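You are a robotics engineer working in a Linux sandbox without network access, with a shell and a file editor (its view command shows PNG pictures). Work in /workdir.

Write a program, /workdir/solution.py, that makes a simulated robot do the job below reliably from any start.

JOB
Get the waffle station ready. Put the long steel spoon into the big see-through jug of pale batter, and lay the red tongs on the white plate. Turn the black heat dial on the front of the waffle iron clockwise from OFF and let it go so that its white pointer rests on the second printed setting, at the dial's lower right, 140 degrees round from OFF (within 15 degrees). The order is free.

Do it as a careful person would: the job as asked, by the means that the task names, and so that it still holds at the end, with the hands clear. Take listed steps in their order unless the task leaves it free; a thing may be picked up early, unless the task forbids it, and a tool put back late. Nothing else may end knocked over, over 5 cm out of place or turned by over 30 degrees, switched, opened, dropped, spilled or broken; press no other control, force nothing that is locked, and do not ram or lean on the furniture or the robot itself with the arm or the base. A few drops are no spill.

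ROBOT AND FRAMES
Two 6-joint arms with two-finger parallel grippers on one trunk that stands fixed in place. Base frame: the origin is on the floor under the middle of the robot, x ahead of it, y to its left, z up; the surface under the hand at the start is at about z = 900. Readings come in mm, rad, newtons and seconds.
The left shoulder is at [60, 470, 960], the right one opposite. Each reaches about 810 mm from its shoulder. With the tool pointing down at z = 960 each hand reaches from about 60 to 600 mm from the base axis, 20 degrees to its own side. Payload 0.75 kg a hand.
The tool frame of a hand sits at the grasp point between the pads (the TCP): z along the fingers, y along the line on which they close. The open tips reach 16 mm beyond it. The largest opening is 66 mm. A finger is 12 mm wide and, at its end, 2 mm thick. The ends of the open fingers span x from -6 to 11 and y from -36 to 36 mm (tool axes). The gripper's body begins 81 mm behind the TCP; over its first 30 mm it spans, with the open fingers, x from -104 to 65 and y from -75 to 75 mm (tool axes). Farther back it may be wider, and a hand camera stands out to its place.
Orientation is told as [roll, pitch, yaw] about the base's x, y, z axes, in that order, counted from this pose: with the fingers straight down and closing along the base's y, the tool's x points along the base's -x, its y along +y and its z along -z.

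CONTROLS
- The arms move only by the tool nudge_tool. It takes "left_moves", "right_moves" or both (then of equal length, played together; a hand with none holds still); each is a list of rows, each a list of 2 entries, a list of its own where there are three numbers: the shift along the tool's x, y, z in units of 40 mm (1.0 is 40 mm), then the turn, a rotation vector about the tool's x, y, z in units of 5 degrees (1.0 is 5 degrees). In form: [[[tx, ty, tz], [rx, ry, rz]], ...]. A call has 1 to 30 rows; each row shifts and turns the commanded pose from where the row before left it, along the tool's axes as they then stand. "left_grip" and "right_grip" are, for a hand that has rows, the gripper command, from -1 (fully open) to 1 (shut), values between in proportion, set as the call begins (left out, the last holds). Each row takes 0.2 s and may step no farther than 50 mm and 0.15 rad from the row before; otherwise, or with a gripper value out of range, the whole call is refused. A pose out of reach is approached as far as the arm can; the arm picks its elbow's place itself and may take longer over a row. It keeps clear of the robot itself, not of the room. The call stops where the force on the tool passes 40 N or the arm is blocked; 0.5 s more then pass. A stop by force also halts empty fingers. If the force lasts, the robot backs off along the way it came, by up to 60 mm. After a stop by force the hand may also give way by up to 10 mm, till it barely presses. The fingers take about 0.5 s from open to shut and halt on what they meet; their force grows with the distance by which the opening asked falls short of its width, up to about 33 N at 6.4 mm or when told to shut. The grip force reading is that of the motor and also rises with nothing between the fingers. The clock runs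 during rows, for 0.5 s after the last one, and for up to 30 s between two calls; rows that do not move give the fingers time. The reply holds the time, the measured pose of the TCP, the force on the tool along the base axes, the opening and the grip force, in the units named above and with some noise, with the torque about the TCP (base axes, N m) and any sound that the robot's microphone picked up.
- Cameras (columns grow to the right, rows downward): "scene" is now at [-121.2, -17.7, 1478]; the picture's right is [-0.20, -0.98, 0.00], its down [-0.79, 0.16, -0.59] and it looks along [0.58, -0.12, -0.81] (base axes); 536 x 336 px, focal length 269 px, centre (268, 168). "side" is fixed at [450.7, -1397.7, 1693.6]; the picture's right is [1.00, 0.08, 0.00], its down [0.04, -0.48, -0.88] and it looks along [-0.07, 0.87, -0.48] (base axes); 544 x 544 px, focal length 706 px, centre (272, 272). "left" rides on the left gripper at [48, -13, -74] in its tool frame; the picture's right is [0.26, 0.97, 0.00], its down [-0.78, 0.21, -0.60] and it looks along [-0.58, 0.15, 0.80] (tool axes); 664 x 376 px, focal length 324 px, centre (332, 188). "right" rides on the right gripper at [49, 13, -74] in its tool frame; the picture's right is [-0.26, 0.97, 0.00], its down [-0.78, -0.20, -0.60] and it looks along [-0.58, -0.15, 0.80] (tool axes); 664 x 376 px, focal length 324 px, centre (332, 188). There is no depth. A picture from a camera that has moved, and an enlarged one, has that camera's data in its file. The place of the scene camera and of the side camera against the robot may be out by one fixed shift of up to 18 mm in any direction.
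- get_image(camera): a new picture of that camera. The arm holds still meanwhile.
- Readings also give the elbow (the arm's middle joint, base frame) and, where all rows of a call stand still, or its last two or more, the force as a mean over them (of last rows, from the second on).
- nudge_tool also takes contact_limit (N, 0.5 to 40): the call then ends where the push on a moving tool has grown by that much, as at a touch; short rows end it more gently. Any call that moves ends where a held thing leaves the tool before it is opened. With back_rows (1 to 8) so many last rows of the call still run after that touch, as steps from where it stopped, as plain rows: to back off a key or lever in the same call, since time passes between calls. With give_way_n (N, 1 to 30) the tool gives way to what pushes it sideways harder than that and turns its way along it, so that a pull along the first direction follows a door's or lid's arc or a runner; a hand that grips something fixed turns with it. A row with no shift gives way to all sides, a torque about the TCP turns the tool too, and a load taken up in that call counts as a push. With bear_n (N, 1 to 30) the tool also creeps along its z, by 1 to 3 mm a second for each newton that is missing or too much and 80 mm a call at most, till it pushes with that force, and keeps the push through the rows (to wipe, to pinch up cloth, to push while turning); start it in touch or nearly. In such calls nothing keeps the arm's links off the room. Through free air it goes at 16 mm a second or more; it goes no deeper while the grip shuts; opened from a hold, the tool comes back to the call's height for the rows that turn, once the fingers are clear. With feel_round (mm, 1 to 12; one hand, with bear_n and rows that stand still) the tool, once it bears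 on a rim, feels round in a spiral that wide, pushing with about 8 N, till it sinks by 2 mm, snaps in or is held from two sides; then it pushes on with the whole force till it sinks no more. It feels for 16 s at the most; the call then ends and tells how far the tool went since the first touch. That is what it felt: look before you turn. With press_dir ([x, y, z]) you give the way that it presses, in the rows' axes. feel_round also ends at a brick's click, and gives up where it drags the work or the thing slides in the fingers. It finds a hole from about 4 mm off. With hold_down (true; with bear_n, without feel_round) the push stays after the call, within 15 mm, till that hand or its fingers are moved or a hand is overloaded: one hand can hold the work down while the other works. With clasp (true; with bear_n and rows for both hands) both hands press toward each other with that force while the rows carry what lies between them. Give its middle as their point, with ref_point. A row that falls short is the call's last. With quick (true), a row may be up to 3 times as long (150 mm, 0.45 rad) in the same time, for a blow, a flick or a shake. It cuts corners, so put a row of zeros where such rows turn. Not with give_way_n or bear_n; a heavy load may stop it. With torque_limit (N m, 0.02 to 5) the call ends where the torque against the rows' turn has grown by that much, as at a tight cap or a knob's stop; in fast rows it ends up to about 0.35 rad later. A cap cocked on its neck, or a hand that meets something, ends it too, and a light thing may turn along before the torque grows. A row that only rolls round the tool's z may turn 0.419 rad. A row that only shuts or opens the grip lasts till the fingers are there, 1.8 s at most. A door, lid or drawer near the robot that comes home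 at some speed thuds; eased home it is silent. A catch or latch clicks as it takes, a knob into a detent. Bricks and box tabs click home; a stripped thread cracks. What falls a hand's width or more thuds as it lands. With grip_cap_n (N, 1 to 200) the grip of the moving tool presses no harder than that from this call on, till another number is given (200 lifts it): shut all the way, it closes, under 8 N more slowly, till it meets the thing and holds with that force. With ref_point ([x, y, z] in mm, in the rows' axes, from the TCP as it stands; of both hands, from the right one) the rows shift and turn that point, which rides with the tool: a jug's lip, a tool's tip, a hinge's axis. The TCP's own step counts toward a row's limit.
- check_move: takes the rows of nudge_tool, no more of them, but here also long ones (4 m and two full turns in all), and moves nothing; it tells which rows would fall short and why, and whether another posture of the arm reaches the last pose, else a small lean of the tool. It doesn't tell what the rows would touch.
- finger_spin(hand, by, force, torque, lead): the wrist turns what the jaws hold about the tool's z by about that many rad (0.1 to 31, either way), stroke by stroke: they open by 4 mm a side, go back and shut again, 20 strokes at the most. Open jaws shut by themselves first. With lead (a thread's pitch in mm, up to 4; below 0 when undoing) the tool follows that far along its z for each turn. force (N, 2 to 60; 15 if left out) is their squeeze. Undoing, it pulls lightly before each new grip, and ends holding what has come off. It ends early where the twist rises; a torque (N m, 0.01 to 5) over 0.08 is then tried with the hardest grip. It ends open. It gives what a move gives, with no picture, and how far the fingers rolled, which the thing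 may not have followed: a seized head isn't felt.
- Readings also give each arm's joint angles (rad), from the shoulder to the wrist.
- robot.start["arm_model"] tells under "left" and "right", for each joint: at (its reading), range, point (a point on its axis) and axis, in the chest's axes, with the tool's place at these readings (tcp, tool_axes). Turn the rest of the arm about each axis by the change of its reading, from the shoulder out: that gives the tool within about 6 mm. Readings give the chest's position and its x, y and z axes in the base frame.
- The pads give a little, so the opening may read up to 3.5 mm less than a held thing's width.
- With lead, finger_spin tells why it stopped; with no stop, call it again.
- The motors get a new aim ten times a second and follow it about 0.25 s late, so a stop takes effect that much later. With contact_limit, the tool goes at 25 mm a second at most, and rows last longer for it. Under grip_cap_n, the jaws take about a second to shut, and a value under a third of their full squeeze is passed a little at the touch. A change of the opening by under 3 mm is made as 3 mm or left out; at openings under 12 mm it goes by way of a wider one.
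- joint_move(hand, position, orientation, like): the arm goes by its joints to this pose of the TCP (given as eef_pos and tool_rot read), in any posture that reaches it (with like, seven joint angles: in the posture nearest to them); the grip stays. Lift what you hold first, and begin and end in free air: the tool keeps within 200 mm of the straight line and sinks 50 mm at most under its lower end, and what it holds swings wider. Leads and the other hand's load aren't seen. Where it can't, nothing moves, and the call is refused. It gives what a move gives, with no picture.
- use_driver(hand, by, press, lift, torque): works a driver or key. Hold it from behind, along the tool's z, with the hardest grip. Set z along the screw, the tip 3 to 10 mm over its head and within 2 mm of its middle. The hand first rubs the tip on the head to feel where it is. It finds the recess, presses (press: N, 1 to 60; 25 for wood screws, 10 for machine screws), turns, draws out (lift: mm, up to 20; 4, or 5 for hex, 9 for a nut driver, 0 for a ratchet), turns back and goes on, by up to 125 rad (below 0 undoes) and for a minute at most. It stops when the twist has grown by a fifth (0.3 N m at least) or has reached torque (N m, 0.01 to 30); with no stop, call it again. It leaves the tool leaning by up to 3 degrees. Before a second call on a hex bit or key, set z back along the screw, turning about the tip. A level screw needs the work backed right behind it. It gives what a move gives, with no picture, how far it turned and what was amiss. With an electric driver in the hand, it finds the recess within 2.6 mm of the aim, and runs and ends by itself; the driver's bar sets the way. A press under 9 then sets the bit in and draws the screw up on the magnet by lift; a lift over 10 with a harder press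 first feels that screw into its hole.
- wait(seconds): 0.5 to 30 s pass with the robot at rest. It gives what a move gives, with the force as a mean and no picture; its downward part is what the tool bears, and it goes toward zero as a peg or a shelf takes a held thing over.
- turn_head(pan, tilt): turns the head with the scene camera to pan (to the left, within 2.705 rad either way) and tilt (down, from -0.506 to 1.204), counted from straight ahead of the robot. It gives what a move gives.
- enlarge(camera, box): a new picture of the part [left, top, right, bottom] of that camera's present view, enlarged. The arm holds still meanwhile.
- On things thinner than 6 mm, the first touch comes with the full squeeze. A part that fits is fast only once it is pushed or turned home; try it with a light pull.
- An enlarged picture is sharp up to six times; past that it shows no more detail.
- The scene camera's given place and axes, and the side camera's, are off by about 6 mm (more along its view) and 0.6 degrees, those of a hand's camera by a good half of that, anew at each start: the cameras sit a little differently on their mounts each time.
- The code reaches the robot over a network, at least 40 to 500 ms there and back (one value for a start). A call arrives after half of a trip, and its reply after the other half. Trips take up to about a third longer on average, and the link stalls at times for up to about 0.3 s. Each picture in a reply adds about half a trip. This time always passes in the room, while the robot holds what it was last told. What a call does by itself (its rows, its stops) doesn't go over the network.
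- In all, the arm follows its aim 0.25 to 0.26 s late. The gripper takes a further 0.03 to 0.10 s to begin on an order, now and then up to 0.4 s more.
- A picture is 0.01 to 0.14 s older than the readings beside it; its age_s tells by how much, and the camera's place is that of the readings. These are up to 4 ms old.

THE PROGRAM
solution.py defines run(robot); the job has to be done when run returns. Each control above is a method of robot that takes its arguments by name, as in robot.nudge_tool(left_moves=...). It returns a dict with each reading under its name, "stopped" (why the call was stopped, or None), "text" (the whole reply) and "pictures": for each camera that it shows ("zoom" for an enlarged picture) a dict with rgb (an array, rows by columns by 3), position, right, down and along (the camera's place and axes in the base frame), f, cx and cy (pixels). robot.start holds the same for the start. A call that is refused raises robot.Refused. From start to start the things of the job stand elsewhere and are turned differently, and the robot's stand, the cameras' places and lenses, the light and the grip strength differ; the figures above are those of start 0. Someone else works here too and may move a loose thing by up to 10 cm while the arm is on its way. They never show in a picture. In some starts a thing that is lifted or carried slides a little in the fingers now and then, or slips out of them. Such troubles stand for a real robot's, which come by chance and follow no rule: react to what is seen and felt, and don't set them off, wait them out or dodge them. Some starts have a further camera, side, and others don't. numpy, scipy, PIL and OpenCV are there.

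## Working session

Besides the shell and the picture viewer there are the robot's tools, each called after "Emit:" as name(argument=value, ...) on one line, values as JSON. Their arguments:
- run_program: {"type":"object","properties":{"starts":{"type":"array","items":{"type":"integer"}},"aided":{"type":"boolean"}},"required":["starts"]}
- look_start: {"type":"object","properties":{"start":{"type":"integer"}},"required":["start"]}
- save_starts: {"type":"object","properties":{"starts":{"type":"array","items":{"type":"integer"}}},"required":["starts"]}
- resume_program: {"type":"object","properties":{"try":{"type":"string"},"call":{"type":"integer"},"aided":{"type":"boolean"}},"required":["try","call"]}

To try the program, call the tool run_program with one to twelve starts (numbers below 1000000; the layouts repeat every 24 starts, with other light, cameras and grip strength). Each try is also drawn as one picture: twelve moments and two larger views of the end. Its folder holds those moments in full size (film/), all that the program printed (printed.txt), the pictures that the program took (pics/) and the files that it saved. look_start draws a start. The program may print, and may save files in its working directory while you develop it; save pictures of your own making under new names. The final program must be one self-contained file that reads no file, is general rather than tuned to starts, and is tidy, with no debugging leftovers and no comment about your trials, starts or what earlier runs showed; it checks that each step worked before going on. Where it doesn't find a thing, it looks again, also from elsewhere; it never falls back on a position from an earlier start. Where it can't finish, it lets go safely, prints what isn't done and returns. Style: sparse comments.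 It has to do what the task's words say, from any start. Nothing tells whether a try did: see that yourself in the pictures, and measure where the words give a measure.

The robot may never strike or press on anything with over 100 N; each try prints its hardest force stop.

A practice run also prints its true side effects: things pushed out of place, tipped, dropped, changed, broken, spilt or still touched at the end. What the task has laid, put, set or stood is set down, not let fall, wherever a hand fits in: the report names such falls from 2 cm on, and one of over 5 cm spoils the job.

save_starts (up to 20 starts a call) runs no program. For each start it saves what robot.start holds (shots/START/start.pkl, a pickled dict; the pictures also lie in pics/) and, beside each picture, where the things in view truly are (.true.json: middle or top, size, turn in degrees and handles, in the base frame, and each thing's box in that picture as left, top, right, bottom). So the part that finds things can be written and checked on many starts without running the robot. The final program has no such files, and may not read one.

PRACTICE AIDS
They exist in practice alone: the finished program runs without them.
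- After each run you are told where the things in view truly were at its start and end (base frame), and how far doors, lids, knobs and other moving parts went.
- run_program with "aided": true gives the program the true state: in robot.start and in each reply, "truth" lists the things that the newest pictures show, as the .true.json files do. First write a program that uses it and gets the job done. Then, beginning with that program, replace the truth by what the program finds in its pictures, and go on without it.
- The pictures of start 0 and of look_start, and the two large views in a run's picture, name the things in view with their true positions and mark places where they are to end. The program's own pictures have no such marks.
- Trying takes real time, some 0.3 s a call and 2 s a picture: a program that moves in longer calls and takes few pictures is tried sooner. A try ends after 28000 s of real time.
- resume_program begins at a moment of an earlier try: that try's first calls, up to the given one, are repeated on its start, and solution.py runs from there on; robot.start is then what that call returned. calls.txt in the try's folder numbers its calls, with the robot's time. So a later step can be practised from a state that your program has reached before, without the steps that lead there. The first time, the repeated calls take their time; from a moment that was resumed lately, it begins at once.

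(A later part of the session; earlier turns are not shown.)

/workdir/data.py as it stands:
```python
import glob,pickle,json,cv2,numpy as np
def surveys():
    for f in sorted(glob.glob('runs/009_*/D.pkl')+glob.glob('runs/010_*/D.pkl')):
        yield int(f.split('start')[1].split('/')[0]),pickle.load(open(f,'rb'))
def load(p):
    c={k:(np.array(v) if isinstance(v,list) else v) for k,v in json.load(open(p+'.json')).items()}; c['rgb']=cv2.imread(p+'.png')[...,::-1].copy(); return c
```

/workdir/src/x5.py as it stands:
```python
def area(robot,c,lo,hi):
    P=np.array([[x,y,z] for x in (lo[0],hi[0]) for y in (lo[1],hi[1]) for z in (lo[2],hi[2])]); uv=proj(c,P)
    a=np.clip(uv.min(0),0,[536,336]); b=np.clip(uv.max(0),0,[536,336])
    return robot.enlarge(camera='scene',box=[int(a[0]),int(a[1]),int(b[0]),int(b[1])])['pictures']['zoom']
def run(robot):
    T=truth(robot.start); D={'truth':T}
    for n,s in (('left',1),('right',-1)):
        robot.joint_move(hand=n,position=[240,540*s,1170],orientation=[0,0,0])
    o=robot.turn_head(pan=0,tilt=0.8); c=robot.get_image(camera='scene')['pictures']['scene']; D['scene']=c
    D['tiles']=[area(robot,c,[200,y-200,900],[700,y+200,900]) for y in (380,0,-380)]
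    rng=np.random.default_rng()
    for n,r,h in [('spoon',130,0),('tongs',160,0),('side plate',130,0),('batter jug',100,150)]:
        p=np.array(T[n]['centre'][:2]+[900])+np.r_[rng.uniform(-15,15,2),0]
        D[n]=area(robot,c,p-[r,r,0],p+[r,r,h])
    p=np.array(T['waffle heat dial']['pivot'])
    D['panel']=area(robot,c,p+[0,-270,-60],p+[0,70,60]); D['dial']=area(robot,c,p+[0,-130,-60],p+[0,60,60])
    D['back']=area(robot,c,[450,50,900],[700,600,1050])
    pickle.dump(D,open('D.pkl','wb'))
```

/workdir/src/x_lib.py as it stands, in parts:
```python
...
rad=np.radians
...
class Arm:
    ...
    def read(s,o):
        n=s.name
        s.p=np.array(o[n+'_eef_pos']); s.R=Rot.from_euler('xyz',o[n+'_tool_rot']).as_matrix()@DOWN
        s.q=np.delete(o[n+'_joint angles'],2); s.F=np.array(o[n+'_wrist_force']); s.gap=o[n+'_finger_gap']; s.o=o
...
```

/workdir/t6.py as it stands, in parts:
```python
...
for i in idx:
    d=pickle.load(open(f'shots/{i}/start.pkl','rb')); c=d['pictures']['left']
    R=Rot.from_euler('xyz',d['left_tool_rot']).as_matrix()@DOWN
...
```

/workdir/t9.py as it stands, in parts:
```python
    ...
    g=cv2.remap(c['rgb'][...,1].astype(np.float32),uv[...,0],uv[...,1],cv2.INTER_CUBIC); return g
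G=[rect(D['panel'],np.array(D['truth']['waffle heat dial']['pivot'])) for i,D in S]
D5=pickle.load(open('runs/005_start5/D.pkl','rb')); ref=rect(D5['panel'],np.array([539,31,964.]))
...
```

View /workdir/v/a.png

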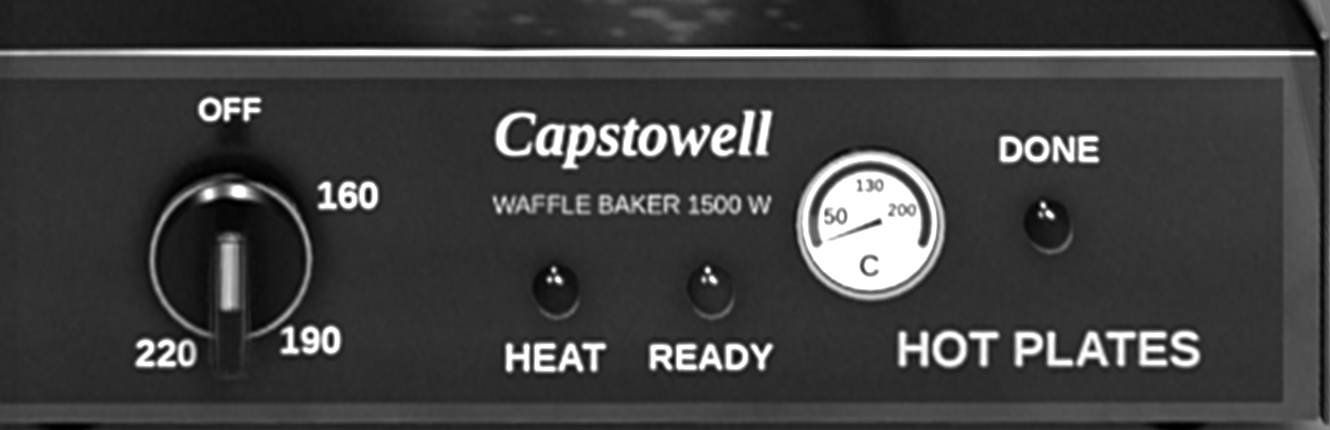

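```bash
cd /workdir; cat > src/a_head.py <<'E'
"""Waffle station: spoon into the batter jug, tongs onto the plate, heat dial to its second setting.

Lengths are in mm and angles in rad. A pose is a 4 x 4 matrix in the base frame.
"""
import itertools

import cv2
import numpy as np
from scipy.optimize import least_squares
from scipy.spatial.transform import Rotation

DEG = np.pi / 180
X, Y, Z = np.eye(3)
DOWN = np.diag([-1.0, 1.0, -1.0])
COUNTER = 900.0

# The things, in their own frames.
SPOON_PROFILE = np.array([  # along, half width, height
    [-94, 0, 2], [-92, 4, 2], [-86, 6, 2], [-65, 6, 2], [-50, 5.3, 4], [-30, 4.5, 7.5], [0, 3.5, 12],
    [25, 2.8, 15], [32, 3, 15], [38, 11, 15], [48, 17.5, 14], [62, 19.5, 12], [76, 17, 11], [88, 10, 11],
    [94, 0, 11]])
TONGS_HINGE, TONGS_SLEEVE, TONGS_BLADE = -125, (-106, 33), (78, 134)
PLATE_RADIUS, PLATE_HEIGHT = 99.3, 19
JUG_FOOT, JUG_MOUTH, JUG_HEIGHT, JUG_HANDLE, JUG_FLOOR, BATTER = 42, 52.5, 144, 88, 6, 62
PANEL_WORDS = [  # text, right of the dial, above it, width, height
    ("OFF", 0, 32.3, 15.2, 6.0), ("160", 29.3, 11.0, 14.5, 6.8), ("190", 20.0, -24.7, 14.7, 6.8),
    ("220", -15.7, -27.9, 15.0, 6.8), ("HEAT", 80.7, -28.9, 25.0, 6.8), ("READY", 118.9, -28.9, 30.4, 6.8),
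    ("WAFFLE", 77.1, 8.9, 23.9, 4.7), ("BAKER", 101.3, 8.9, 19.9, 4.7), ("DONE", 202.6, 22.5, 24.7, 6.6),
    ("HOT", 177.7, -26.9, 25.0, 8.8), ("PLATES", 216.8, -26.9, 45.7, 8.8)]
DIAL_HEIGHT, FIN_ROOT, FIN_FRONT, DIAL_GOAL = 64, 8.2, 21.5, 140 * DEG

# The hand, in the tool frame.
TIP = np.array([3.0, 0.0, 16.0])
FINGER_OUTLINE = np.array([[14.3, 45.2, -14], [8.0, 32.7, 16], [-1.9, 32.4, 15.3], [-11.9, 35.05, -14]])
FULL_GAP = 66.0


class Trouble(Exception):
    """A step did not work out."""


# ---------------------------------------------------------------- geometry

def turn(vector):
    return Rotation.from_rotvec(vector).as_matrix()


def pose(place=(0, 0, 0), axes=np.eye(3)):
    result = np.eye(4)
    result[:3, :3], result[:3, 3] = axes, place
    return result


def lying(x, y, yaw=0.0, z=COUNTER):
    return pose([x, y, z], turn(yaw * Z))


def yaw_of(frame):
    return np.arctan2(frame[1, 0], frame[0, 0])


def at(frame, points):
    return np.asarray(points, float) @ frame[:3, :3].T + frame[:3, 3]


def shifted(frame, shift):
    return pose(shift) @ frame


def turn_between(a, b):
    return Rotation.from_matrix(a[:3, :3].T @ b[:3, :3]).as_rotvec()


def apart(a, b):
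    return np.linalg.norm(a[:3, 3] - b[:3, 3])


def wrap(angle):
    return (angle + np.pi) % (2 * np.pi) - np.pi


def grid(*ranges):
    return np.stack(np.meshgrid(*ranges, indexing="ij"), -1).reshape(-1, len(ranges))


def placed(params, points, z):
    """The points of a lying thing for each row of (x, y, yaw)."""
    flat = (points[:, 0] + 1j * points[:, 1]) * np.exp(1j * params[:, 2:3])
    return np.stack(np.broadcast_arrays(flat.real + params[:, :1], flat.imag + params[:, 1:2],
                                        points[:, 2] + z), -1)


def circle(centres, radius, height, angles):
    offsets = np.stack(np.broadcast_arrays(radius * np.cos(angles), radius * np.sin(angles), height), -1)
    return centres[:, None] + offsets


def best_of(score, params):
    values = np.concatenate([score(params[i:i + 2000]) for i in range(0, len(params), 2000)])
    return params[np.argmax(values)], values.max()


def climb(score, start, steps, rounds=3):
    """Pattern search with shrinking steps."""
    pattern = grid(*[np.array([0, -1, 1, -2, 2]) * step for step in steps])
    for k in range(rounds):
        start, value = best_of(score, start + pattern * 0.5 ** k)
    return start, value


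E
cat > src/b_see.py <<'E'
# ---------------------------------------------------------------- seeing

class View:
    """A picture with its camera. Pixels that are hidden or out of the picture sample as NaN."""

    def __init__(self, picture):
        self.rgb = np.asarray(picture["rgb"], np.float32)
        self.origin = np.array(picture["position"], float)
        self.axes = np.array([picture["right"], picture["down"], picture["along"]], float)
        self.f = picture["f"]
        self.centre = np.array([picture["cx"], picture["cy"]]) - 0.5
        self.hidden = np.zeros(self.rgb.shape[:2], bool)

    def pixels(self, points):
        local = (points - self.origin) @ self.axes.T
        return self.centre + self.f * local[..., :2] / np.maximum(local[..., 2:], 1.0)

    def scale(self, point):
        return self.f / np.linalg.norm(point - self.origin)

    def level(self, point, z):
        """The point at height z that is seen in the same direction."""
        ray = point - self.origin
        return self.origin + ray * (z - self.origin[2]) / ray[2]

    def channel(self, weights, blur=0.8):
        logs = np.log(cv2.GaussianBlur(self.rgb, (0, 0), max(blur, 0.5)) + 6)
        return np.where(self.hidden, np.nan, logs @ np.float32(weights)).astype(np.float32)

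    def sample(self, image, points):
        return lookup(image, self.pixels(points))

    def across(self, image, curve, reach):
        """Samples on the left and on the right of a curve, as one walks along it in the picture."""
        pixels = self.pixels(curve)
        ahead = np.gradient(pixels, axis=-2)
        left = ahead[..., ::-1] * [reach, -reach] / (np.linalg.norm(ahead, axis=-1, keepdims=True) + 1e-9)
        return lookup(image, pixels + left), lookup(image, pixels - left)


def lookup(image, pixels):
    flat = np.clip(pixels, -9, 9999).astype(np.float32).reshape(-1, pixels.shape[-2], 2)
    values = cv2.remap(image, flat, None, cv2.INTER_LINEAR, borderValue=np.nan)
    return values.reshape(pixels.shape[:-1])


def votes(contrast, unit):
    return np.nan_to_num(np.tanh(contrast / unit)).mean(-1)


def camera_offset(view, tool):
    """Where the hand's camera truly sits, in tool axes from its given place, by the open fingers' edges."""
    image = view.channel([0.5, 0.5, 0])
    edges = [(at(tool, np.linspace(a, b, 14)[1:-1] * [1, side, 1]), side)
             for side in (-1, 1) for a, b in zip(FINGER_OUTLINE, FINGER_OUTLINE[1:])]

    def score(offsets, reach):
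        total = 0
        for edge, side in edges:
            left, right = view.across(image, edge - (offsets @ tool[:3, :3].T)[:, None], reach)
            total += votes(side * (right - left), 0.6)
        return total / len(edges)

    offset, _ = best_of(lambda p: score(p, 4), grid(*[np.arange(-12, 12.1, 1.2)] * 3))
    offset, _ = climb(lambda p: score(p, 2), offset, [0.6] * 3, 2)
    offset, _ = climb(lambda p: score(p, 0.7), offset, [0.3] * 3)
    return offset, score(offset[None], 3)[0]


def hide_fingers(view, tool):
    back, front, heel, lower = FINGER_OUTLINE
    outline = np.array([front + 2.4 * (back - front), front, heel, heel + 2.4 * (lower - heel)])
    mask = np.zeros(view.hidden.shape, np.uint8)
    for side in (-1, 1):
        cv2.fillPoly(mask, [view.pixels(at(tool, outline * [1, side, 1])).astype(np.int32)], 1)
    view.hidden = cv2.dilate(mask, np.ones((11, 11), np.uint8)) > 0


def floor_plan(low, high, z, cell=2.0):
    xs, ys = (np.arange(a, b, cell) for a, b in zip(low[:2], high[:2]))
    return grid(xs, ys, [z]).reshape(len(xs), len(ys), 3)


def sweep(plan, evidence, parts, allowed, yaws):
    """Likely (x, y, yaw) of a shape on a floor plan; each part is a pair of inner and outer points."""
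    cell = plan[1, 0, 0] - plan[0, 0, 0]
    half = int(max(np.abs(outer[:, :2]).max() for _, outer in parts) * 1.1 / cell) + 2
    evidence = cv2.GaussianBlur(np.nan_to_num(evidence), (0, 0), 0.8)
    found = []
    for yaw in yaws:
        total = allowed.astype(np.float32)
        for part in parts:
            kernel = np.zeros((2 * half + 1,) * 2, np.float32)
            for points, sign in zip(part, (1, -1)):
                index = np.rint(at(lying(0, 0, yaw), points)[:, :2] / cell).astype(int) + half
                np.add.at(kernel, tuple(index.T), sign / len(points))
            total *= np.maximum(cv2.filter2D(evidence, -1, kernel, borderType=cv2.BORDER_CONSTANT), 0) + 0.05
        peak = np.unravel_index(np.argmax(total), total.shape)
        found.append((total[peak], *plan[peak][:2], yaw))
    return np.array(sorted(found, reverse=True))[:5, 1:]


def spoon_edge(margin, first=-94, last=94):
    """Points round the spoon's outline, that much outside it."""
    along, width, height = SPOON_PROFILE.T
    length = np.r_[0, np.cumsum(np.hypot(np.diff(along), np.diff(width)))]
    stations = np.r_[0.5:9:1.0, 10:length[-1]:4.0]
    side = np.stack([np.interp(stations, length, v) for v in (along, width, height)], -1)
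    normal = np.cross(Z, np.gradient(side, axis=0))
    keep = (side[:, 0] >= first) & (side[:, 0] <= last)
    side = (side + margin * normal / np.linalg.norm(normal, axis=1, keepdims=True))[keep]
    return np.vstack([side, side * [1, -1, 1]])


def fit_spoon(view, guess, span=4.0):
    """The pose near the guess, how well it fits and which share of the outline is in view."""
    middle = np.r_[guess[:2], COUNTER]
    image = view.channel([0.25, 0.15, 0.6], 0.5 * view.scale(middle))

    def contrast(params, margin):
        outer, inner = (view.sample(image, placed(params, spoon_edge(m), COUNTER)) for m in (margin, -margin))
        step = outer - inner
        return np.maximum(step, -0.5 * step)

    steps = np.arange(-span, span + 0.1, 2.0)
    around = guess + grid(steps, steps, np.arange(-6, 6.1, 1.5) * DEG)
    params, _ = best_of(lambda p: votes(contrast(p, 2.5), 0.5), around)
    params, _ = climb(lambda p: votes(contrast(p, 1.5), 0.6), params, [1, 1, 0.7 * DEG])
    final = contrast(params[None], 2.5)[0]
    seen = np.isfinite(final).mean()
    return lying(*params), votes(final, 0.3) / max(seen, 0.1), seen


def find_spoon(view, low, high):
    plan = floor_plan(np.array(low) - 110, np.array(high) + 110, COUNTER + 9)
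    tone = view.sample(view.channel([0.25, 0.15, 0.6], 0.8 * view.scale(plan.mean((0, 1)))), plan)
    if np.isfinite(tone).sum() < 2000:
        return None
    filled = np.uint8(np.nan_to_num(tone, nan=np.nanmedian(tone)) * 45)
    darker = cv2.medianBlur(filled, 41) / np.float32(45) - tone
    evidence = np.clip(np.maximum(darker, -0.7 * darker) / 0.4, 0, 1) * (1 - view.sample(redness(view), plan))
    parts = [(spoon_edge(-3, -84, 28), spoon_edge(6, -84, 28)), (spoon_edge(-4, 36), spoon_edge(6, 36))]
    allowed = ((plan[..., :2] >= low[:2]) & (plan[..., :2] <= high[:2])).all(-1)
    fits = [fit_spoon(view, guess) for guess in sweep(plan, evidence, parts, allowed, np.r_[0:360:4] * DEG)]
    frame, quality, seen = max(fits, key=lambda fit: fit[1] * fit[2])
    return (frame, quality * seen) if quality > SPOON_MIN and seen > 0.7 else None


def redness(view, blur=0.8):
    excess = view.channel([1, -1.4, 0.4], 0.7)
    red = np.clip((excess - 0.35) / 0.25, 0, 1)
    spread = cv2.GaussianBlur(np.nan_to_num(red), (0, 0), max(blur, 0.5))
    return np.where(view.hidden, np.nan, spread).astype(np.float32)


def tongs_arms(along, outward=0.0, height=15.0):
    along = np.asarray(along, float)
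    side = np.stack([along, 3.5 + (along - TONGS_HINGE) * 0.118 + outward, along * 0 + height], -1)
    return np.vstack([side, side * [1, -1, 1]])


def fit_tongs(view, guess, z=COUNTER, span=4.0):
    """The pose near the guess, how well it fits and which share of the red parts is in view."""
    scale = view.scale(np.r_[guess[:2], z])
    soft, sharp = redness(view, 3 * scale), redness(view, 1.2 * scale)
    ends = np.r_[TONGS_SLEEVE, TONGS_BLADE]
    inward = np.array([1, -1, 1, -1])
    red = tongs_arms(np.r_[np.linspace(*TONGS_SLEEVE, 14), np.linspace(*TONGS_BLADE, 6), ends + 3 * inward])
    bare = tongs_arms(np.r_[(ends - 5 * inward)[1:], (ends - 10 * inward)[1:]])

    def spread(params, points):
        grown = points * np.stack([params[:, 3] * 0 + 1, params[:, 3], params[:, 3] * 0 + 1], -1)[:, None]
        flat = (grown[..., 0] + 1j * grown[..., 1]) * np.exp(1j * params[:, 2:3])
        return np.stack([flat.real + params[:, :1], flat.imag + params[:, 1:2], grown[..., 2] + z], -1)

    def score(params):
        hits, misses = (view.sample(soft, spread(params, points)) for points in (red, bare))
        return np.nan_to_num(hits, nan=0.4).sum(-1) - np.nan_to_num(misses, nan=0.1).sum(-1)

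    steps = np.arange(-span, span + 0.1, 2.0)
    params, _ = best_of(score, np.r_[guess, 1] + grid(steps, steps, np.arange(-6, 6.1, 1.5) * DEG, [0]))
    params, _ = climb(score, params, [1.5, 1.5, 0.7 * DEG, 0.03])
    final = view.sample(sharp, spread(params[None], red))[0]
    seen = np.isfinite(final).mean()
    DBG['spread'] = params[3]
    return lying(*params[:3], z), np.mean(final > 0.4) / max(seen, 0.1), seen


def find_tongs(view, low, high, z=COUNTER):
    plan = floor_plan(np.array(low) - 150, np.array(high) + 150, z + 15)
    sleeve, blade = np.linspace(*TONGS_SLEEVE, 30), np.linspace(*TONGS_BLADE, 12)
    parts = [(tongs_arms(sleeve), tongs_arms(sleeve, 18)),
             (tongs_arms(blade), np.vstack([tongs_arms(blade, 22), tongs_arms(blade, -28)]))]
    allowed = ((plan[..., :2] >= low[:2]) & (plan[..., :2] <= high[:2])).all(-1)
    evidence = view.sample(redness(view, 2 * view.scale(plan.mean((0, 1)))), plan)
    fits = [fit_tongs(view, guess, z) for guess in sweep(plan, evidence, parts, allowed, np.r_[0:360:4] * DEG)]
    frame, quality, seen = max(fits, key=lambda fit: fit[1] * fit[2])
    return (frame, quality * seen) if quality > TONGS_MIN and seen > 0.6 else None


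def find_plate(view, low, high):
    image = view.channel([-0.3, 0, 1.3])
    angles = np.linspace(0, 2 * np.pi, 60, endpoint=False)

    def score(centres, margin, unit):
        inner, outer = (view.sample(image, circle(centres, PLATE_RADIUS + m, PLATE_HEIGHT, angles))
                        for m in (-margin, margin))
        return votes(inner - outer, unit)

    centre, _ = best_of(lambda c: score(c, 7, 0.4), floor_plan(low, high, COUNTER, 6).reshape(-1, 3))
    ray = (centre - view.origin) / np.linalg.norm(centre - view.origin)
    basis = np.array([X, Y, ray])
    move, _ = climb(lambda p: score(centre + p @ basis, 2, 1.0), np.zeros(3), [2, 2, 10], 4)
    centre = centre + move @ basis
    quality = score(centre[None], 4, 0.3)[0]
    rim = view.level(centre + PLATE_HEIGHT * Z, COUNTER + PLATE_HEIGHT)
    DBG['range'] = move[2]
    return (lying(*rim[:2]), quality) if quality > PLATE_MIN else None


def jug_cues(view, images, feet, reach):
    """How clearly the rim, the walls, the batter's edges and the foot show for a jug at each place."""
    blue, bright, yellow = images
    toward = np.arctan2(view.origin[1] - feet[:, 1], view.origin[0] - feet[:, 0])[:, None]
    near = toward + np.linspace(-70, 70, 14) * DEG
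    filled = JUG_FOOT + (JUG_MOUTH - JUG_FOOT) * BATTER / JUG_HEIGHT - 1.5

    def inner_excess(image, curve, unit):
        inner, outer = view.across(image, curve, reach)
        return votes(inner - outer, unit)

    rim = circle(feet, JUG_MOUTH, JUG_HEIGHT, toward + np.linspace(0, 350, 36) * DEG)
    inner, outer = view.across(blue, rim, 1.3 * reach)
    cues = [votes(view.sample(blue, rim) - 0.5 * (inner + outer) - 0.25 * np.abs(inner - outer), 0.05),
            inner_excess(bright, circle(feet, filled, BATTER, near + np.pi), 0.08),
            inner_excess(-yellow, circle(feet, filled, BATTER, near), 0.05),
            inner_excess(bright, circle(feet, JUG_FOOT - 1, 4, near), 0.1)]
    share = np.linspace(0.45, 0.95, 10)
    for side in (-1, 1):
        wall = circle(feet, JUG_FOOT + (JUG_MOUTH - JUG_FOOT) * share, JUG_HEIGHT * share, toward + side * 87 * DEG)
        cues.append(inner_excess(side * blue, wall, 0.08))
    return np.stack(cues, -1)


def find_jug(view, low, high):
    plan = floor_plan(low, high, COUNTER, 3).reshape(-1, 3)
    scale = view.scale(plan.mean(0))
    images = [view.channel(w, 0.9 * scale) for w in ([0, 0.3, 0.7], [0.5, 0.5, 0], [0.5, 0.5, -1])]
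    weights = np.array([2, 1, 1, 1, 0.5, 0.5]) / 6

    def score(feet, reach):
        return jug_cues(view, images, feet, reach * scale) @ weights

    foot, _ = best_of(lambda feet: score(feet, 3), plan)
    basis = np.array([X, Y, (foot - view.origin) / np.linalg.norm(foot - view.origin)])
    move, quality = climb(lambda p: score(foot + p @ basis, 2.2), np.zeros(3), [1.5, 1.5, 10], 4)
    DBG['range'] = move[2]; DBG['cues'] = jug_cues(view, images, (foot + move @ basis)[None], 2.2 * scale)[0]; DBG['foot'] = foot + move @ basis
    mouth = view.level(foot + move @ basis + JUG_HEIGHT * Z, COUNTER + JUG_HEIGHT)
    return (lying(*mouth[:2]), quality) if quality > JUG_MIN else None


def lettering(text, width, height, cell):
    canvas = np.zeros((120, 90 * len(text)), np.uint8)
    cv2.putText(canvas, text, (10, 100), cv2.FONT_HERSHEY_SIMPLEX, 3, 255, 12)
    left, top, w, h = cv2.boundingRect(canvas)
    size = (round(width / cell), round(height / cell))
    return cv2.resize(canvas[top:top + h, left:left + w], size, interpolation=cv2.INTER_AREA) / np.float32(255)


def panel_patch(view, image, dial, right, up, size, cell):
    """The picture laid flat on the iron's front, round a point given from the dial's axis."""
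    rows, cols = ((np.arange(n) - (n - 1) / 2) * cell for n in size)
    local = grid([0], up - rows, -right - cols)[:, [0, 2, 1]].reshape(*size, 3)
    patch = view.sample(image, at(dial, local))
    known = np.isfinite(patch)
    patch = np.where(known, patch, np.median(patch[known]) if known.any() else 0).astype(np.float32)
    stroke = np.ones((int(4 / cell) | 1,) * 2, np.uint8)
    return np.minimum(cv2.morphologyEx(patch, cv2.MORPH_TOPHAT, stroke), 1.2) * known


def match(patch, template, blur):
    """How far right and up of the patch's middle the template fits best, in cells, and how well."""
    patch, template = (cv2.GaussianBlur(np.float32(a), (0, 0), blur) for a in (patch, template))
    patch[::2, ::2] += 0.05  # keeps blank areas from matching
    result = cv2.matchTemplate(patch, template, cv2.TM_CCOEFF_NORMED)
    _, quality, _, (col, row) = cv2.minMaxLoc(result)
    return col - (result.shape[1] - 1) / 2, (result.shape[0] - 1) / 2 - row, quality


def find_dial(view, guesses, span, tilt_doubt):
    """The dial's pose (x into the panel, z to OFF) from the words that are printed round it."""
    image = view.channel([0.4, 0.6, 0], 0.25 * view.scale(guesses[0][:3, 3]))
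    layout = np.zeros((81, 171), np.float32)
    for text, right, up, width, height in PANEL_WORDS[:6]:
        word = lettering(text, width, height, 1.0)
        row, col = round(40.5 - up - len(word) / 2), round(30.5 + right - word.shape[1] / 2)
        layout[row:row + len(word), col:col + word.shape[1]] = word
    layout[11:20, 96:164], layout[30:34, 96:164] = 0.35, 0.3  # the maker's name and the line under it
    rough = []
    for guess in guesses:
        patch = panel_patch(view, image, guess, 55, 0, (81 + 2 * span[1], 171 + 2 * span[0]), 1.0)
        right, up, quality = match(patch, layout, 1.8)
        rough.append((quality, guess @ pose([0, -right, up])))
    dial = max(rough, key=lambda entry: entry[0])[1]
    start = pose(dial[:3, 3], guesses[0][:3, :3])
    cell = 0.25
    for slack in (7, 3, 1.5):
        model, pixels = [], []
        for text, right, up, width, height in PANEL_WORDS:
            word = np.pad(lettering(text, width, height, cell), 8)
            size = tuple(n + 2 * int(slack / cell) for n in word.shape)
            dx, dy, quality = match(panel_patch(view, image, dial, right, up, size, cell), word, 2.5)
            spot = np.array([0, -right - dx * cell, up + dy * cell])
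            corners = at(dial, spot + grid([0], [-width / 2, width / 2], [-height / 2, height / 2]))
            if quality > 0.62 and np.isfinite(view.sample(image, corners)).all():
                model.append([0, -right, up])
                pixels.append(view.pixels(at(dial, spot)))
        if len(model) < 3:
            return None
        noise = 0.3 * view.scale(dial[:3, 3])

        def misfit(v):
            seen = view.pixels(at(start @ pose(v[:3], turn(v[3:])), model))
            return np.r_[(seen - pixels).ravel() / noise, v[3:] / tilt_doubt]

        fit = least_squares(misfit, np.zeros(6), loss="soft_l1", x_scale=[1, 1, 1, DEG, DEG, DEG])
        dial = start @ pose(fit.x[:3], turn(fit.x[3:]))
    agreeing = np.sum(np.linalg.norm(fit.fun[:-3].reshape(-1, 2), axis=1) < 3)
    DBG['words'] = (model, fit.fun[:-3].reshape(-1, 2) * 0.3)
    return (dial, agreeing) if agreeing >= 4 else None


def read_dial(view, dial):
    """The pointer's angle clockwise from OFF, or None."""
    image = view.channel([0.3, 0.4, 0.3], 0.4 * view.scale(dial[:3, 3]))
    radii = np.linspace(1, 15, 10)

    def line(params, along, aside):
        spot = (along + 1j * aside) * np.exp(1j * params[:, :1]) + params[:, 1:2] + 1j * params[:, 2:3]
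        return view.sample(image, at(dial, np.stack([spot.real * 0 - FIN_FRONT, -spot.imag, spot.real], -1)))

    def score(params):
        middle = line(params, radii, 0)
        ridge = middle - np.maximum(line(params, radii, 2.6), line(params, radii, -2.6))
        return votes(ridge, 1.5) + 0.3 * votes(middle - line(params, -4 - 0.7 * radii, 0), 1.5)

    offsets = np.arange(-3, 3.1, 0.75)
    params, _ = best_of(score, grid(np.arange(-30, 240, 3) * DEG, offsets, offsets))
    params, quality = climb(score, params, [1.5 * DEG, 0.3, 0.3])
    DBG['pointer'] = (params[1:], quality)
    return params[0] if quality > 0.35 else None


E
cat > src/dbg.py <<'E'
DBG={}
SPOON_MIN=TONGS_MIN=PLATE_MIN=JUG_MIN=0
E
cat > t10.py <<'E'
import time,sys
for f in ['a_head','dbg','b_see']: exec(open(f'src/{f}.py').read())
from data import *
np.set_printoptions(precision=2,suppress=True,linewidth=200)
what=sys.argv[1]
if what=='fing':
  for i in range(0,40,3):
    d=pickle.load(open(f'shots/{i}/start.pkl','rb')); s=''
    for h in ('left','right'):
        t=pose(d[h+'_eef_pos'],Rotation.from_euler('xyz',d[h+'_tool_rot']).as_matrix()@DOWN); t0=time.time()
        o,q=camera_offset(View(d['pictures'][h]),t); s+=f' {o} {q:.2f}'
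    print(i,s,round(time.time()-t0,1))
  sys.exit()
for i,D in surveys():
    T=D['truth']; t0=time.time(); s=f'{i}'
    if what=='dial':
        p=np.array(T['waffle heat dial']['pivot'])
        r=find_dial(View(D['tiles'][1]),[pose([x,0,964]) for x in range(460,680,25)],(250,40),0.6*DEG)
        s+=f' tile {None if r is None else (r[0][:3,3]-p,int(r[1]))}'
        for k in ('panel','dial'):
            v=View(D[k]); r=find_dial(v,[pose(p+[10,10,0])],(50,50),0.6*DEG)
            s+=f' {k} {None if r is None else (v.level(r[0][:3,3],964)[:2]-p[:2],int(r[1]),round(float(read_dial(v,r[0])/DEG),1),DBG["pointer"][0],round(float(DBG["pointer"][1]),2))}'
        print(s.replace('array',''),round(time.time()-t0,1)); continue
    name,fn={'spoon':('spoon',find_spoon),'tongs':('tongs',find_tongs),'plate':('side plate',find_plate),'jug':('batter jug',find_jug)}[what]
    t=T[name]; F=lying(*t['centre'][:2],t['yaw']*DEG)
    if what=='jug': F=F@pose([-16,0,0])
    if what in('jug','plate'): F=pose(F[:3,3])
    def show(r):
        if r is None: return ' | -'
        e=np.linalg.inv(F)@r[0]
        return f' | {r[1]:.2f}'+(f' ({e[0,3]:.0f} {e[1,3]:.0f} {yaw_of(e)/DEG:.0f})' if np.linalg.norm(e[:3,3])<50 else ' X')
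    for c,y in zip(D['tiles'],(380,0,-380)): s+=show(fn(View(c),[200,y-220],[700,y+220]))
    s+=show(fn(View(D[name]),F[:2,3]-50,F[:2,3]+50))
    print(s,{k:np.round(v,2).tolist() for k,v in DBG.items() if k!='foot'},round(time.time()-t0,1))
E
python3 t10.py fing; python3 t10.py spoon;  python3 t10.py jug | sed 's/[0-9]\{8,\}//g'
```

```text
0  [ 0.45  0.82 -2.25] 0.97 [1.72 3.75 4.05] 0.87 0.1
3  [-6.    0.9   3.45] 0.96 [-3.15 -4.5   2.85] 0.92 0.1
6  [-4.28 -1.5   0.82] 0.96 [-0.53  1.8  -2.85] 0.91 0.1
9  [ 0.07 -1.73  2.7 ] 0.85 [-2.85  1.27  0.52] 0.88 0.1
12  [-4.05  1.35 -0.98] 0.96 [ 0.6  -1.65  3.45] 0.96 0.1
15  [ 3.6  -1.05 -2.48] 0.96 [ 0.45 -1.58 -3.3 ] 0.93 0.1
18  [ 0.22 -3.   -3.75] 0.97 [-6.08 -0.    3.45] 0.94 0.1
21  [-0.23 -4.13 -0.75] 0.97 [-0.38 -0.9   0.3 ] 0.87 0.1
24  [ 3.75 -0.83  2.1 ] 0.97 [1.12 2.1  1.05] 0.91 0.1
27  [-5.63 -0.75  6.67] 0.96 [ 1.72 -1.8  -2.25] 0.88 0.1
30  [-2.03 -1.5   5.4 ] 0.96 [-4.88 -1.88  2.25] 0.87 0.1
33  [-5.4  -0.83  1.87] 0.96 [-3.53  2.4  -1.2 ] 0.85 0.1
36  [-9.98  4.65  6.15] 0.96 [-2.78 -2.4   3.15] 0.94 0.1
39  [0.82 1.12 3.  ] 0.97 [-1.65 -0.98 -5.7 ] 0.88 0.1
24 | 0.37 X | 0.98 (13 -14 1) | 0.47 X | 0.98 (13 -13 1) {} 3.0
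25 | 0.78 (12 -5 0) | 0.97 (10 -4 1) | 0.37 X | 0.95 (10 -5 1) {} 3.0
26 | 0.91 (-3 2 -1) | 0.61 X | 0.22 X | 0.90 (-5 1 -0) {} 3.1
27 | 0.96 (-2 8 -1) | 0.52 X | 0.40 X | 0.96 (-4 9 0) {} 3.1
28 | 0.86 (-10 -2 0) | 0.59 X | 0.38 X | 0.96 (-13 -2 -0) {} 3.1
29 | 0.86 (-4 -7 -1) | 0.86 (-4 -7 -0) | 0.42 X | 0.85 (-4 -7 -1) {} 3.1
30 | 0.93 (9 2 -0) | 0.50 X | 0.47 X | 0.91 (9 2 -0) {} 3.0
31 | 0.98 (-15 2 1) | 0.58 X | 0.29 X | 0.95 (-14 2 1) {} 3.1
32 | 0.98 (12 12 -0) | 0.64 X | 0.30 X | 0.96 (12 12 -0) {} 2.9
33 | 0.96 (9 -2 1) | 0.58 X | 0.37 X | 0.95 (9 -2 0) {} 3.0
34 | 0.93 (2 6 0) | 0.66 X | 0.38 X | 0.97 (3 7 1) {} 3.2
35 | 0.93 (3 -5 -1) | 0.63 X | 0.19 X | 0.87 (-0 -5 -1) {} 3.3
36 | 0.94 (-10 -13 0) | 0.46 X | 0.32 X | 0.92 (-11 -13 0) {} 3.1
37 | 0.98 (-3 6 -0) | 0.98 (-3 6 0) | 0.29 X | 0.97 (-3 6 0) {} 3.1
38 | 0.79 (1 3 -0) | 0.90 (1 3 -1) | 0.40 X | 0.90 (1 3 -1) {} 3.1
39 | 0.81 (20 -4 -0) | 0.59 X | 0.30 X | 0.81 (20 -4 -1) {} 3.2
40 | 0.98 (3 -8 0) | 0.62 X | 0.60 X | 0.97 (2 -8 -0) {} 3.3
41 | 0.95 (-8 7 -0) | 0.96 (-8 7 0) | 0.62 X | 0.96 (-8 7 0) {} 3.3
42 | 0.96 (-9 4 1) | 0.65 X | 0.40 X | 0.94 (-9 4 0) {} 3.2
43 | 0.76 (20 -9 0) | 0.87 (17 -9 -0) | 0.54 X | 0.99 (18 -9 -0) {} 3.2
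44 | 0.95 (3 9 0) | 0.97 (3 10 1) | 0.33 X | 0.96 (4 9 1) {} 3.1
45 | 0.98 (-3 -1 1) | 0.97 (-2 -1 1) | 0.54 X | 0.97 (-3 -1 1) {} 3.0
46 | 0.93 (17 27 0) | 0.38 X | - | 0.92 (17 27 1) {} 2.9
47 | 0.99 (-5 4 1) | 0.61 X | 0.44 X | 0.99 (-5 4 1) {} 3.2
24 | 0.44 (-16 -14 0) | 0.64 (-17 -15 0) | 0.23 X | 0.85 (-16 -15 0) {'range': 2.5, 'cues': [0., 0., 0., 1.0, 0., 0.]} 1.0
25 | 0.43 (12 9 0) | 0.24 X | 0.17 X | 0.80 (8 8 0) {'range': -12.5, 'cues': [0.75, 0., 0., 1.0, 0., 0.]} 1.2
26 | 0.25 (6 -3 0) | 0.32 X | 0.16 X | 0.76 (-4 -8 0) {'range': -3.75, 'cues': [0., 0., 0., 1.0, 0., 0.]} 1.1
27 | 0.54 (-1 -4 0) | 0.26 X | 0.20 X | 0.69 (-9 -6 0) {'range': -7.5, 'cues': [0., 0., 0., 1.0, 0., 0.]} 1.0
28 | 0.52 (-14 2 0) | 0.63 (-13 2 0) | 0.27 X | 0.82 (-11 2 0) {'range': -12.5, 'cues': [0., 0., 0., 1.0, 0., 0.]} 1.2
29 | 0.59 (14 9 0) | 0.25 X | 0.17 X | 0.82 (15 8 0) {'range': -31.25, 'cues': [0., 0., 0., 1.0, 0., 0.]} 1.0
30 | 0.35 (-2 -2 0) | 0.36 (-1 -1 0) | 0.19 X | 0.78 (-2 -2 0) {'range': -23.75, 'cues': [0., 0., 0., 1.0, 0., 0.]} 1.2
31 | 0.49 (-8 -8 0) | 0.30 X | 0.15 X | 0.78 (-14 -11 0) {'range': 2.5, 'cues': [0., 0., 0., 0., 0., 0.]} 1.0
32 | 0.36 (-8 12 0) | 0.20 X | 0.18 X | 0.83 (-9 12 0) {'range': -15.0, 'cues': [0., 0., 0., 1.0, 0., 0.]} 1.1
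33 | 0.56 (4 12 0) | 0.22 X | 0.16 X | 0.71 (4 12 0) {'range': -8.75, 'cues': [0., 0., 0., 0., 0., 0.]} 1.0
34 | 0.36 (10 -5 0) | 0.26 X | 0.17 X | 0.73 (6 -5 0) {'range': -18.75, 'cues': [0., 0., 0., 1.0, 0., 0.75]} 1.2
35 | 0.66 (-2 -8 0) | 0.20 X | 0.17 X | 0.80 (-1 -9 0) {'range': -20.0, 'cues': [0., 0., 0., 1.0, 0., 0.]} 1.0
36 | 0.40 (19 21 0) | 0.27 X | 0.20 X | 0.77 (15 21 0) {'range': -27.5, 'cues': [0., 0., 0., 1.0, 0., 0.]} 1.3
37 | 0.53 (-8 4 0) | 0.30 X | 0.16 X | 0.75 (-7 4 0) {'range': -11.25, 'cues': [0., 0., 0., 1.0, 0., 0.]} 1.0
38 | 0.45 (0 -4 0) | 0.68 (-0 -4 0) | 0.18 X | 0.85 (1 -5 0) {'range': -15.0, 'cues': [0., 0., 0., 1.0, 0., 0.]} 1.1
39 | 0.64 (-20 8 0) | 0.21 X | 0.16 X | 0.75 (-20 8 0) {'range': -8.75, 'cues': [0., 0., 0., 1.0, 0., 0.]} 1.2
40 | 0.19 X | 0.32 (5 9 0) | 0.17 X | 0.80 (4 9 0) {'range': -10.0, 'cues': [0., 0., 0., 1.0, 0., 0.]} 1.1
41 | 0.44 (-9 8 0) | 0.19 X | 0.18 X | 0.79 (-9 8 0) {'range': -6.25, 'cues': [0., 0., 0., 1.0, 0., 0.]} 1.0
42 | 0.40 (1 -4 0) | 0.41 (-1 -5 0) | 0.14 X | 0.78 (-1 -5 0) {'range': -17.5, 'cues': [0., 0., 0., 1.0, 0., 0.]} 1.2
43 | 0.45 (13 19 0) | 0.27 X | 0.20 X | 0.74 (9 16 0) {'range': -7.5, 'cues': [0., 0., 0., 1.0, 0., 0.]} 1.0
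44 | 0.42 (9 12 0) | 0.25 X | 0.24 X | 0.70 (7 13 0) {'range': -20.0, 'cues': [0., 0., 0., 1.0, 0., 0.]} 1.2
45 | 0.54 (-9 -3 0) | 0.30 X | 0.22 X | 0.81 (-9 -2 0) {'range': 2.5, 'cues': [0., 0., 0., 1.0, 0., 0.]} 1.1
46 | 0.34 (30 27 0) | 0.21 X | 0.18 X | 0.52 (22 25 0) {'range': -7.5, 'cues': [0.25, 0., 0., 0., 0., 0.]} 1.2
47 | 0.52 (11 7 0) | 0.24 X | 0.16 X | 0.70 (10 5 0) {'range': -17.5, 'cues': [0., 0., 0., 1.0, 0., 0.]} 1.1
```

```bash
cd /workdir && ls && ls src && cat src/a_head.py
```

```text
data.py
fing.npy
mont.py
mount.npy
panel_avg.npy
pics
runs
shots
solution.py
src
start0
t1.py
t10.py
t2.py
t3.py
t4.py
t5.py
t6.py
t7.py
t8.py
t9.py
v
a_head.py
b_see.py
dbg.py
x1.py
x2.py
x3.py
x4.py
x5.py
x_lib.py
"""Waffle station: spoon into the batter jug, tongs onto the plate, heat dial to its second setting.

Lengths are in mm and angles in rad. A pose is a 4 x 4 matrix in the base frame.
"""
import itertools

import cv2
import numpy as np
from scipy.optimize import least_squares
from scipy.spatial.transform import Rotation

DEG = np.pi / 180
X, Y, Z = np.eye(3)
DOWN = np.diag([-1.0, 1.0, -1.0])
COUNTER = 900.0

# The things, in their own frames.
SPOON_PROFILE = np.array([  # along, half width, height
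    [-94, 0, 2], [-92, 4, 2], [-86, 6, 2], [-65, 6, 2], [-50, 5.3, 4], [-30, 4.5, 7.5], [0, 3.5, 12],
    [25, 2.8, 15], [32, 3, 15], [38, 11, 15], [48, 17.5, 14], [62, 19.5, 12], [76, 17, 11], [88, 10, 11],
    [94, 0, 11]])
TONGS_HINGE, TONGS_SLEEVE, TONGS_BLADE = -125, (-106, 33), (78, 134)
PLATE_RADIUS, PLATE_HEIGHT = 99.3, 19
JUG_FOOT, JUG_MOUTH, JUG_HEIGHT, JUG_HANDLE, JUG_FLOOR, BATTER = 42, 52.5, 144, 88, 6, 62
PANEL_WORDS = [  # text, right of the dial, above it, width, height
    ("OFF", 0, 32.3, 15.2, 6.0), ("160", 29.3, 11.0, 14.5, 6.8), ("190", 20.0, -24.7, 14.7, 6.8),
    ("220", -15.7, -27.9, 15.0, 6.8), ("HEAT", 80.7, -28.9, 25.0, 6.8), ("READY", 118.9, -28.9, 30.4, 6.8),
    ("WAFFLE", 77.1, 8.9, 23.9, 4.7), ("BAKER", 101.3, 8.9, 19.9, 4.7), ("DONE", 202.6, 22.5, 24.7, 6.6),
    ("HOT", 177.7, -26.9, 25.0, 8.8), ("PLATES", 216.8, -26.9, 45.7, 8.8)]
DIAL_HEIGHT, FIN_ROOT, FIN_FRONT, DIAL_GOAL = 64, 8.2, 21.5, 140 * DEG

# The hand, in the tool frame.
TIP = np.array([3.0, 0.0, 16.0])
FINGER_OUTLINE = np.array([[14.3, 45.2, -14], [8.0, 32.7, 16], [-1.9, 32.4, 15.3], [-11.9, 35.05, -14]])
FULL_GAP = 66.0


class Trouble(Exception):
    """A step did not work out."""


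# ---------------------------------------------------------------- geometry

def turn(vector):
    return Rotation.from_rotvec(vector).as_matrix()


def pose(place=(0, 0, 0), axes=np.eye(3)):
    result = np.eye(4)
    result[:3, :3], result[:3, 3] = axes, place
    return result


def lying(x, y, yaw=0.0, z=COUNTER):
    return pose([x, y, z], turn(yaw * Z))


def yaw_of(frame):
    return np.arctan2(frame[1, 0], frame[0, 0])


def at(frame, points):
    return np.asarray(points, float) @ frame[:3, :3].T + frame[:3, 3]


def shifted(frame, shift):
    return pose(shift) @ frame


def turn_between(a, b):
    return Rotation.from_matrix(a[:3, :3].T @ b[:3, :3]).as_rotvec()


def apart(a, b):
    return np.linalg.norm(a[:3, 3] - b[:3, 3])


def wrap(angle):
    return (angle + np.pi) % (2 * np.pi) - np.pi


def grid(*ranges):
    return np.stack(np.meshgrid(*ranges, indexing="ij"), -1).reshape(-1, len(ranges))


def placed(params, points, z):
    """The points of a lying thing for each row of (x, y, yaw)."""
    flat = (points[:, 0] + 1j * points[:, 1]) * np.exp(1j * params[:, 2:3])
    return np.stack(np.broadcast_arrays(flat.real + params[:, :1], flat.imag + params[:, 1:2],
                                        points[:, 2] + z), -1)


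def circle(centres, radius, height, angles):
    offsets = np.stack(np.broadcast_arrays(radius * np.cos(angles), radius * np.sin(angles), height), -1)
    return centres[:, None] + offsets


def best_of(score, params):
    values = np.concatenate([score(params[i:i + 2000]) for i in range(0, len(params), 2000)])
    return params[np.argmax(values)], values.max()


def climb(score, start, steps, rounds=3):
    """Pattern search with shrinking steps."""
    pattern = grid(*[np.array([0, -1, 1, -2, 2]) * step for step in steps])
    for k in range(rounds):
        start, value = best_of(score, start + pattern * 0.5 ** k)
    return start, value
```

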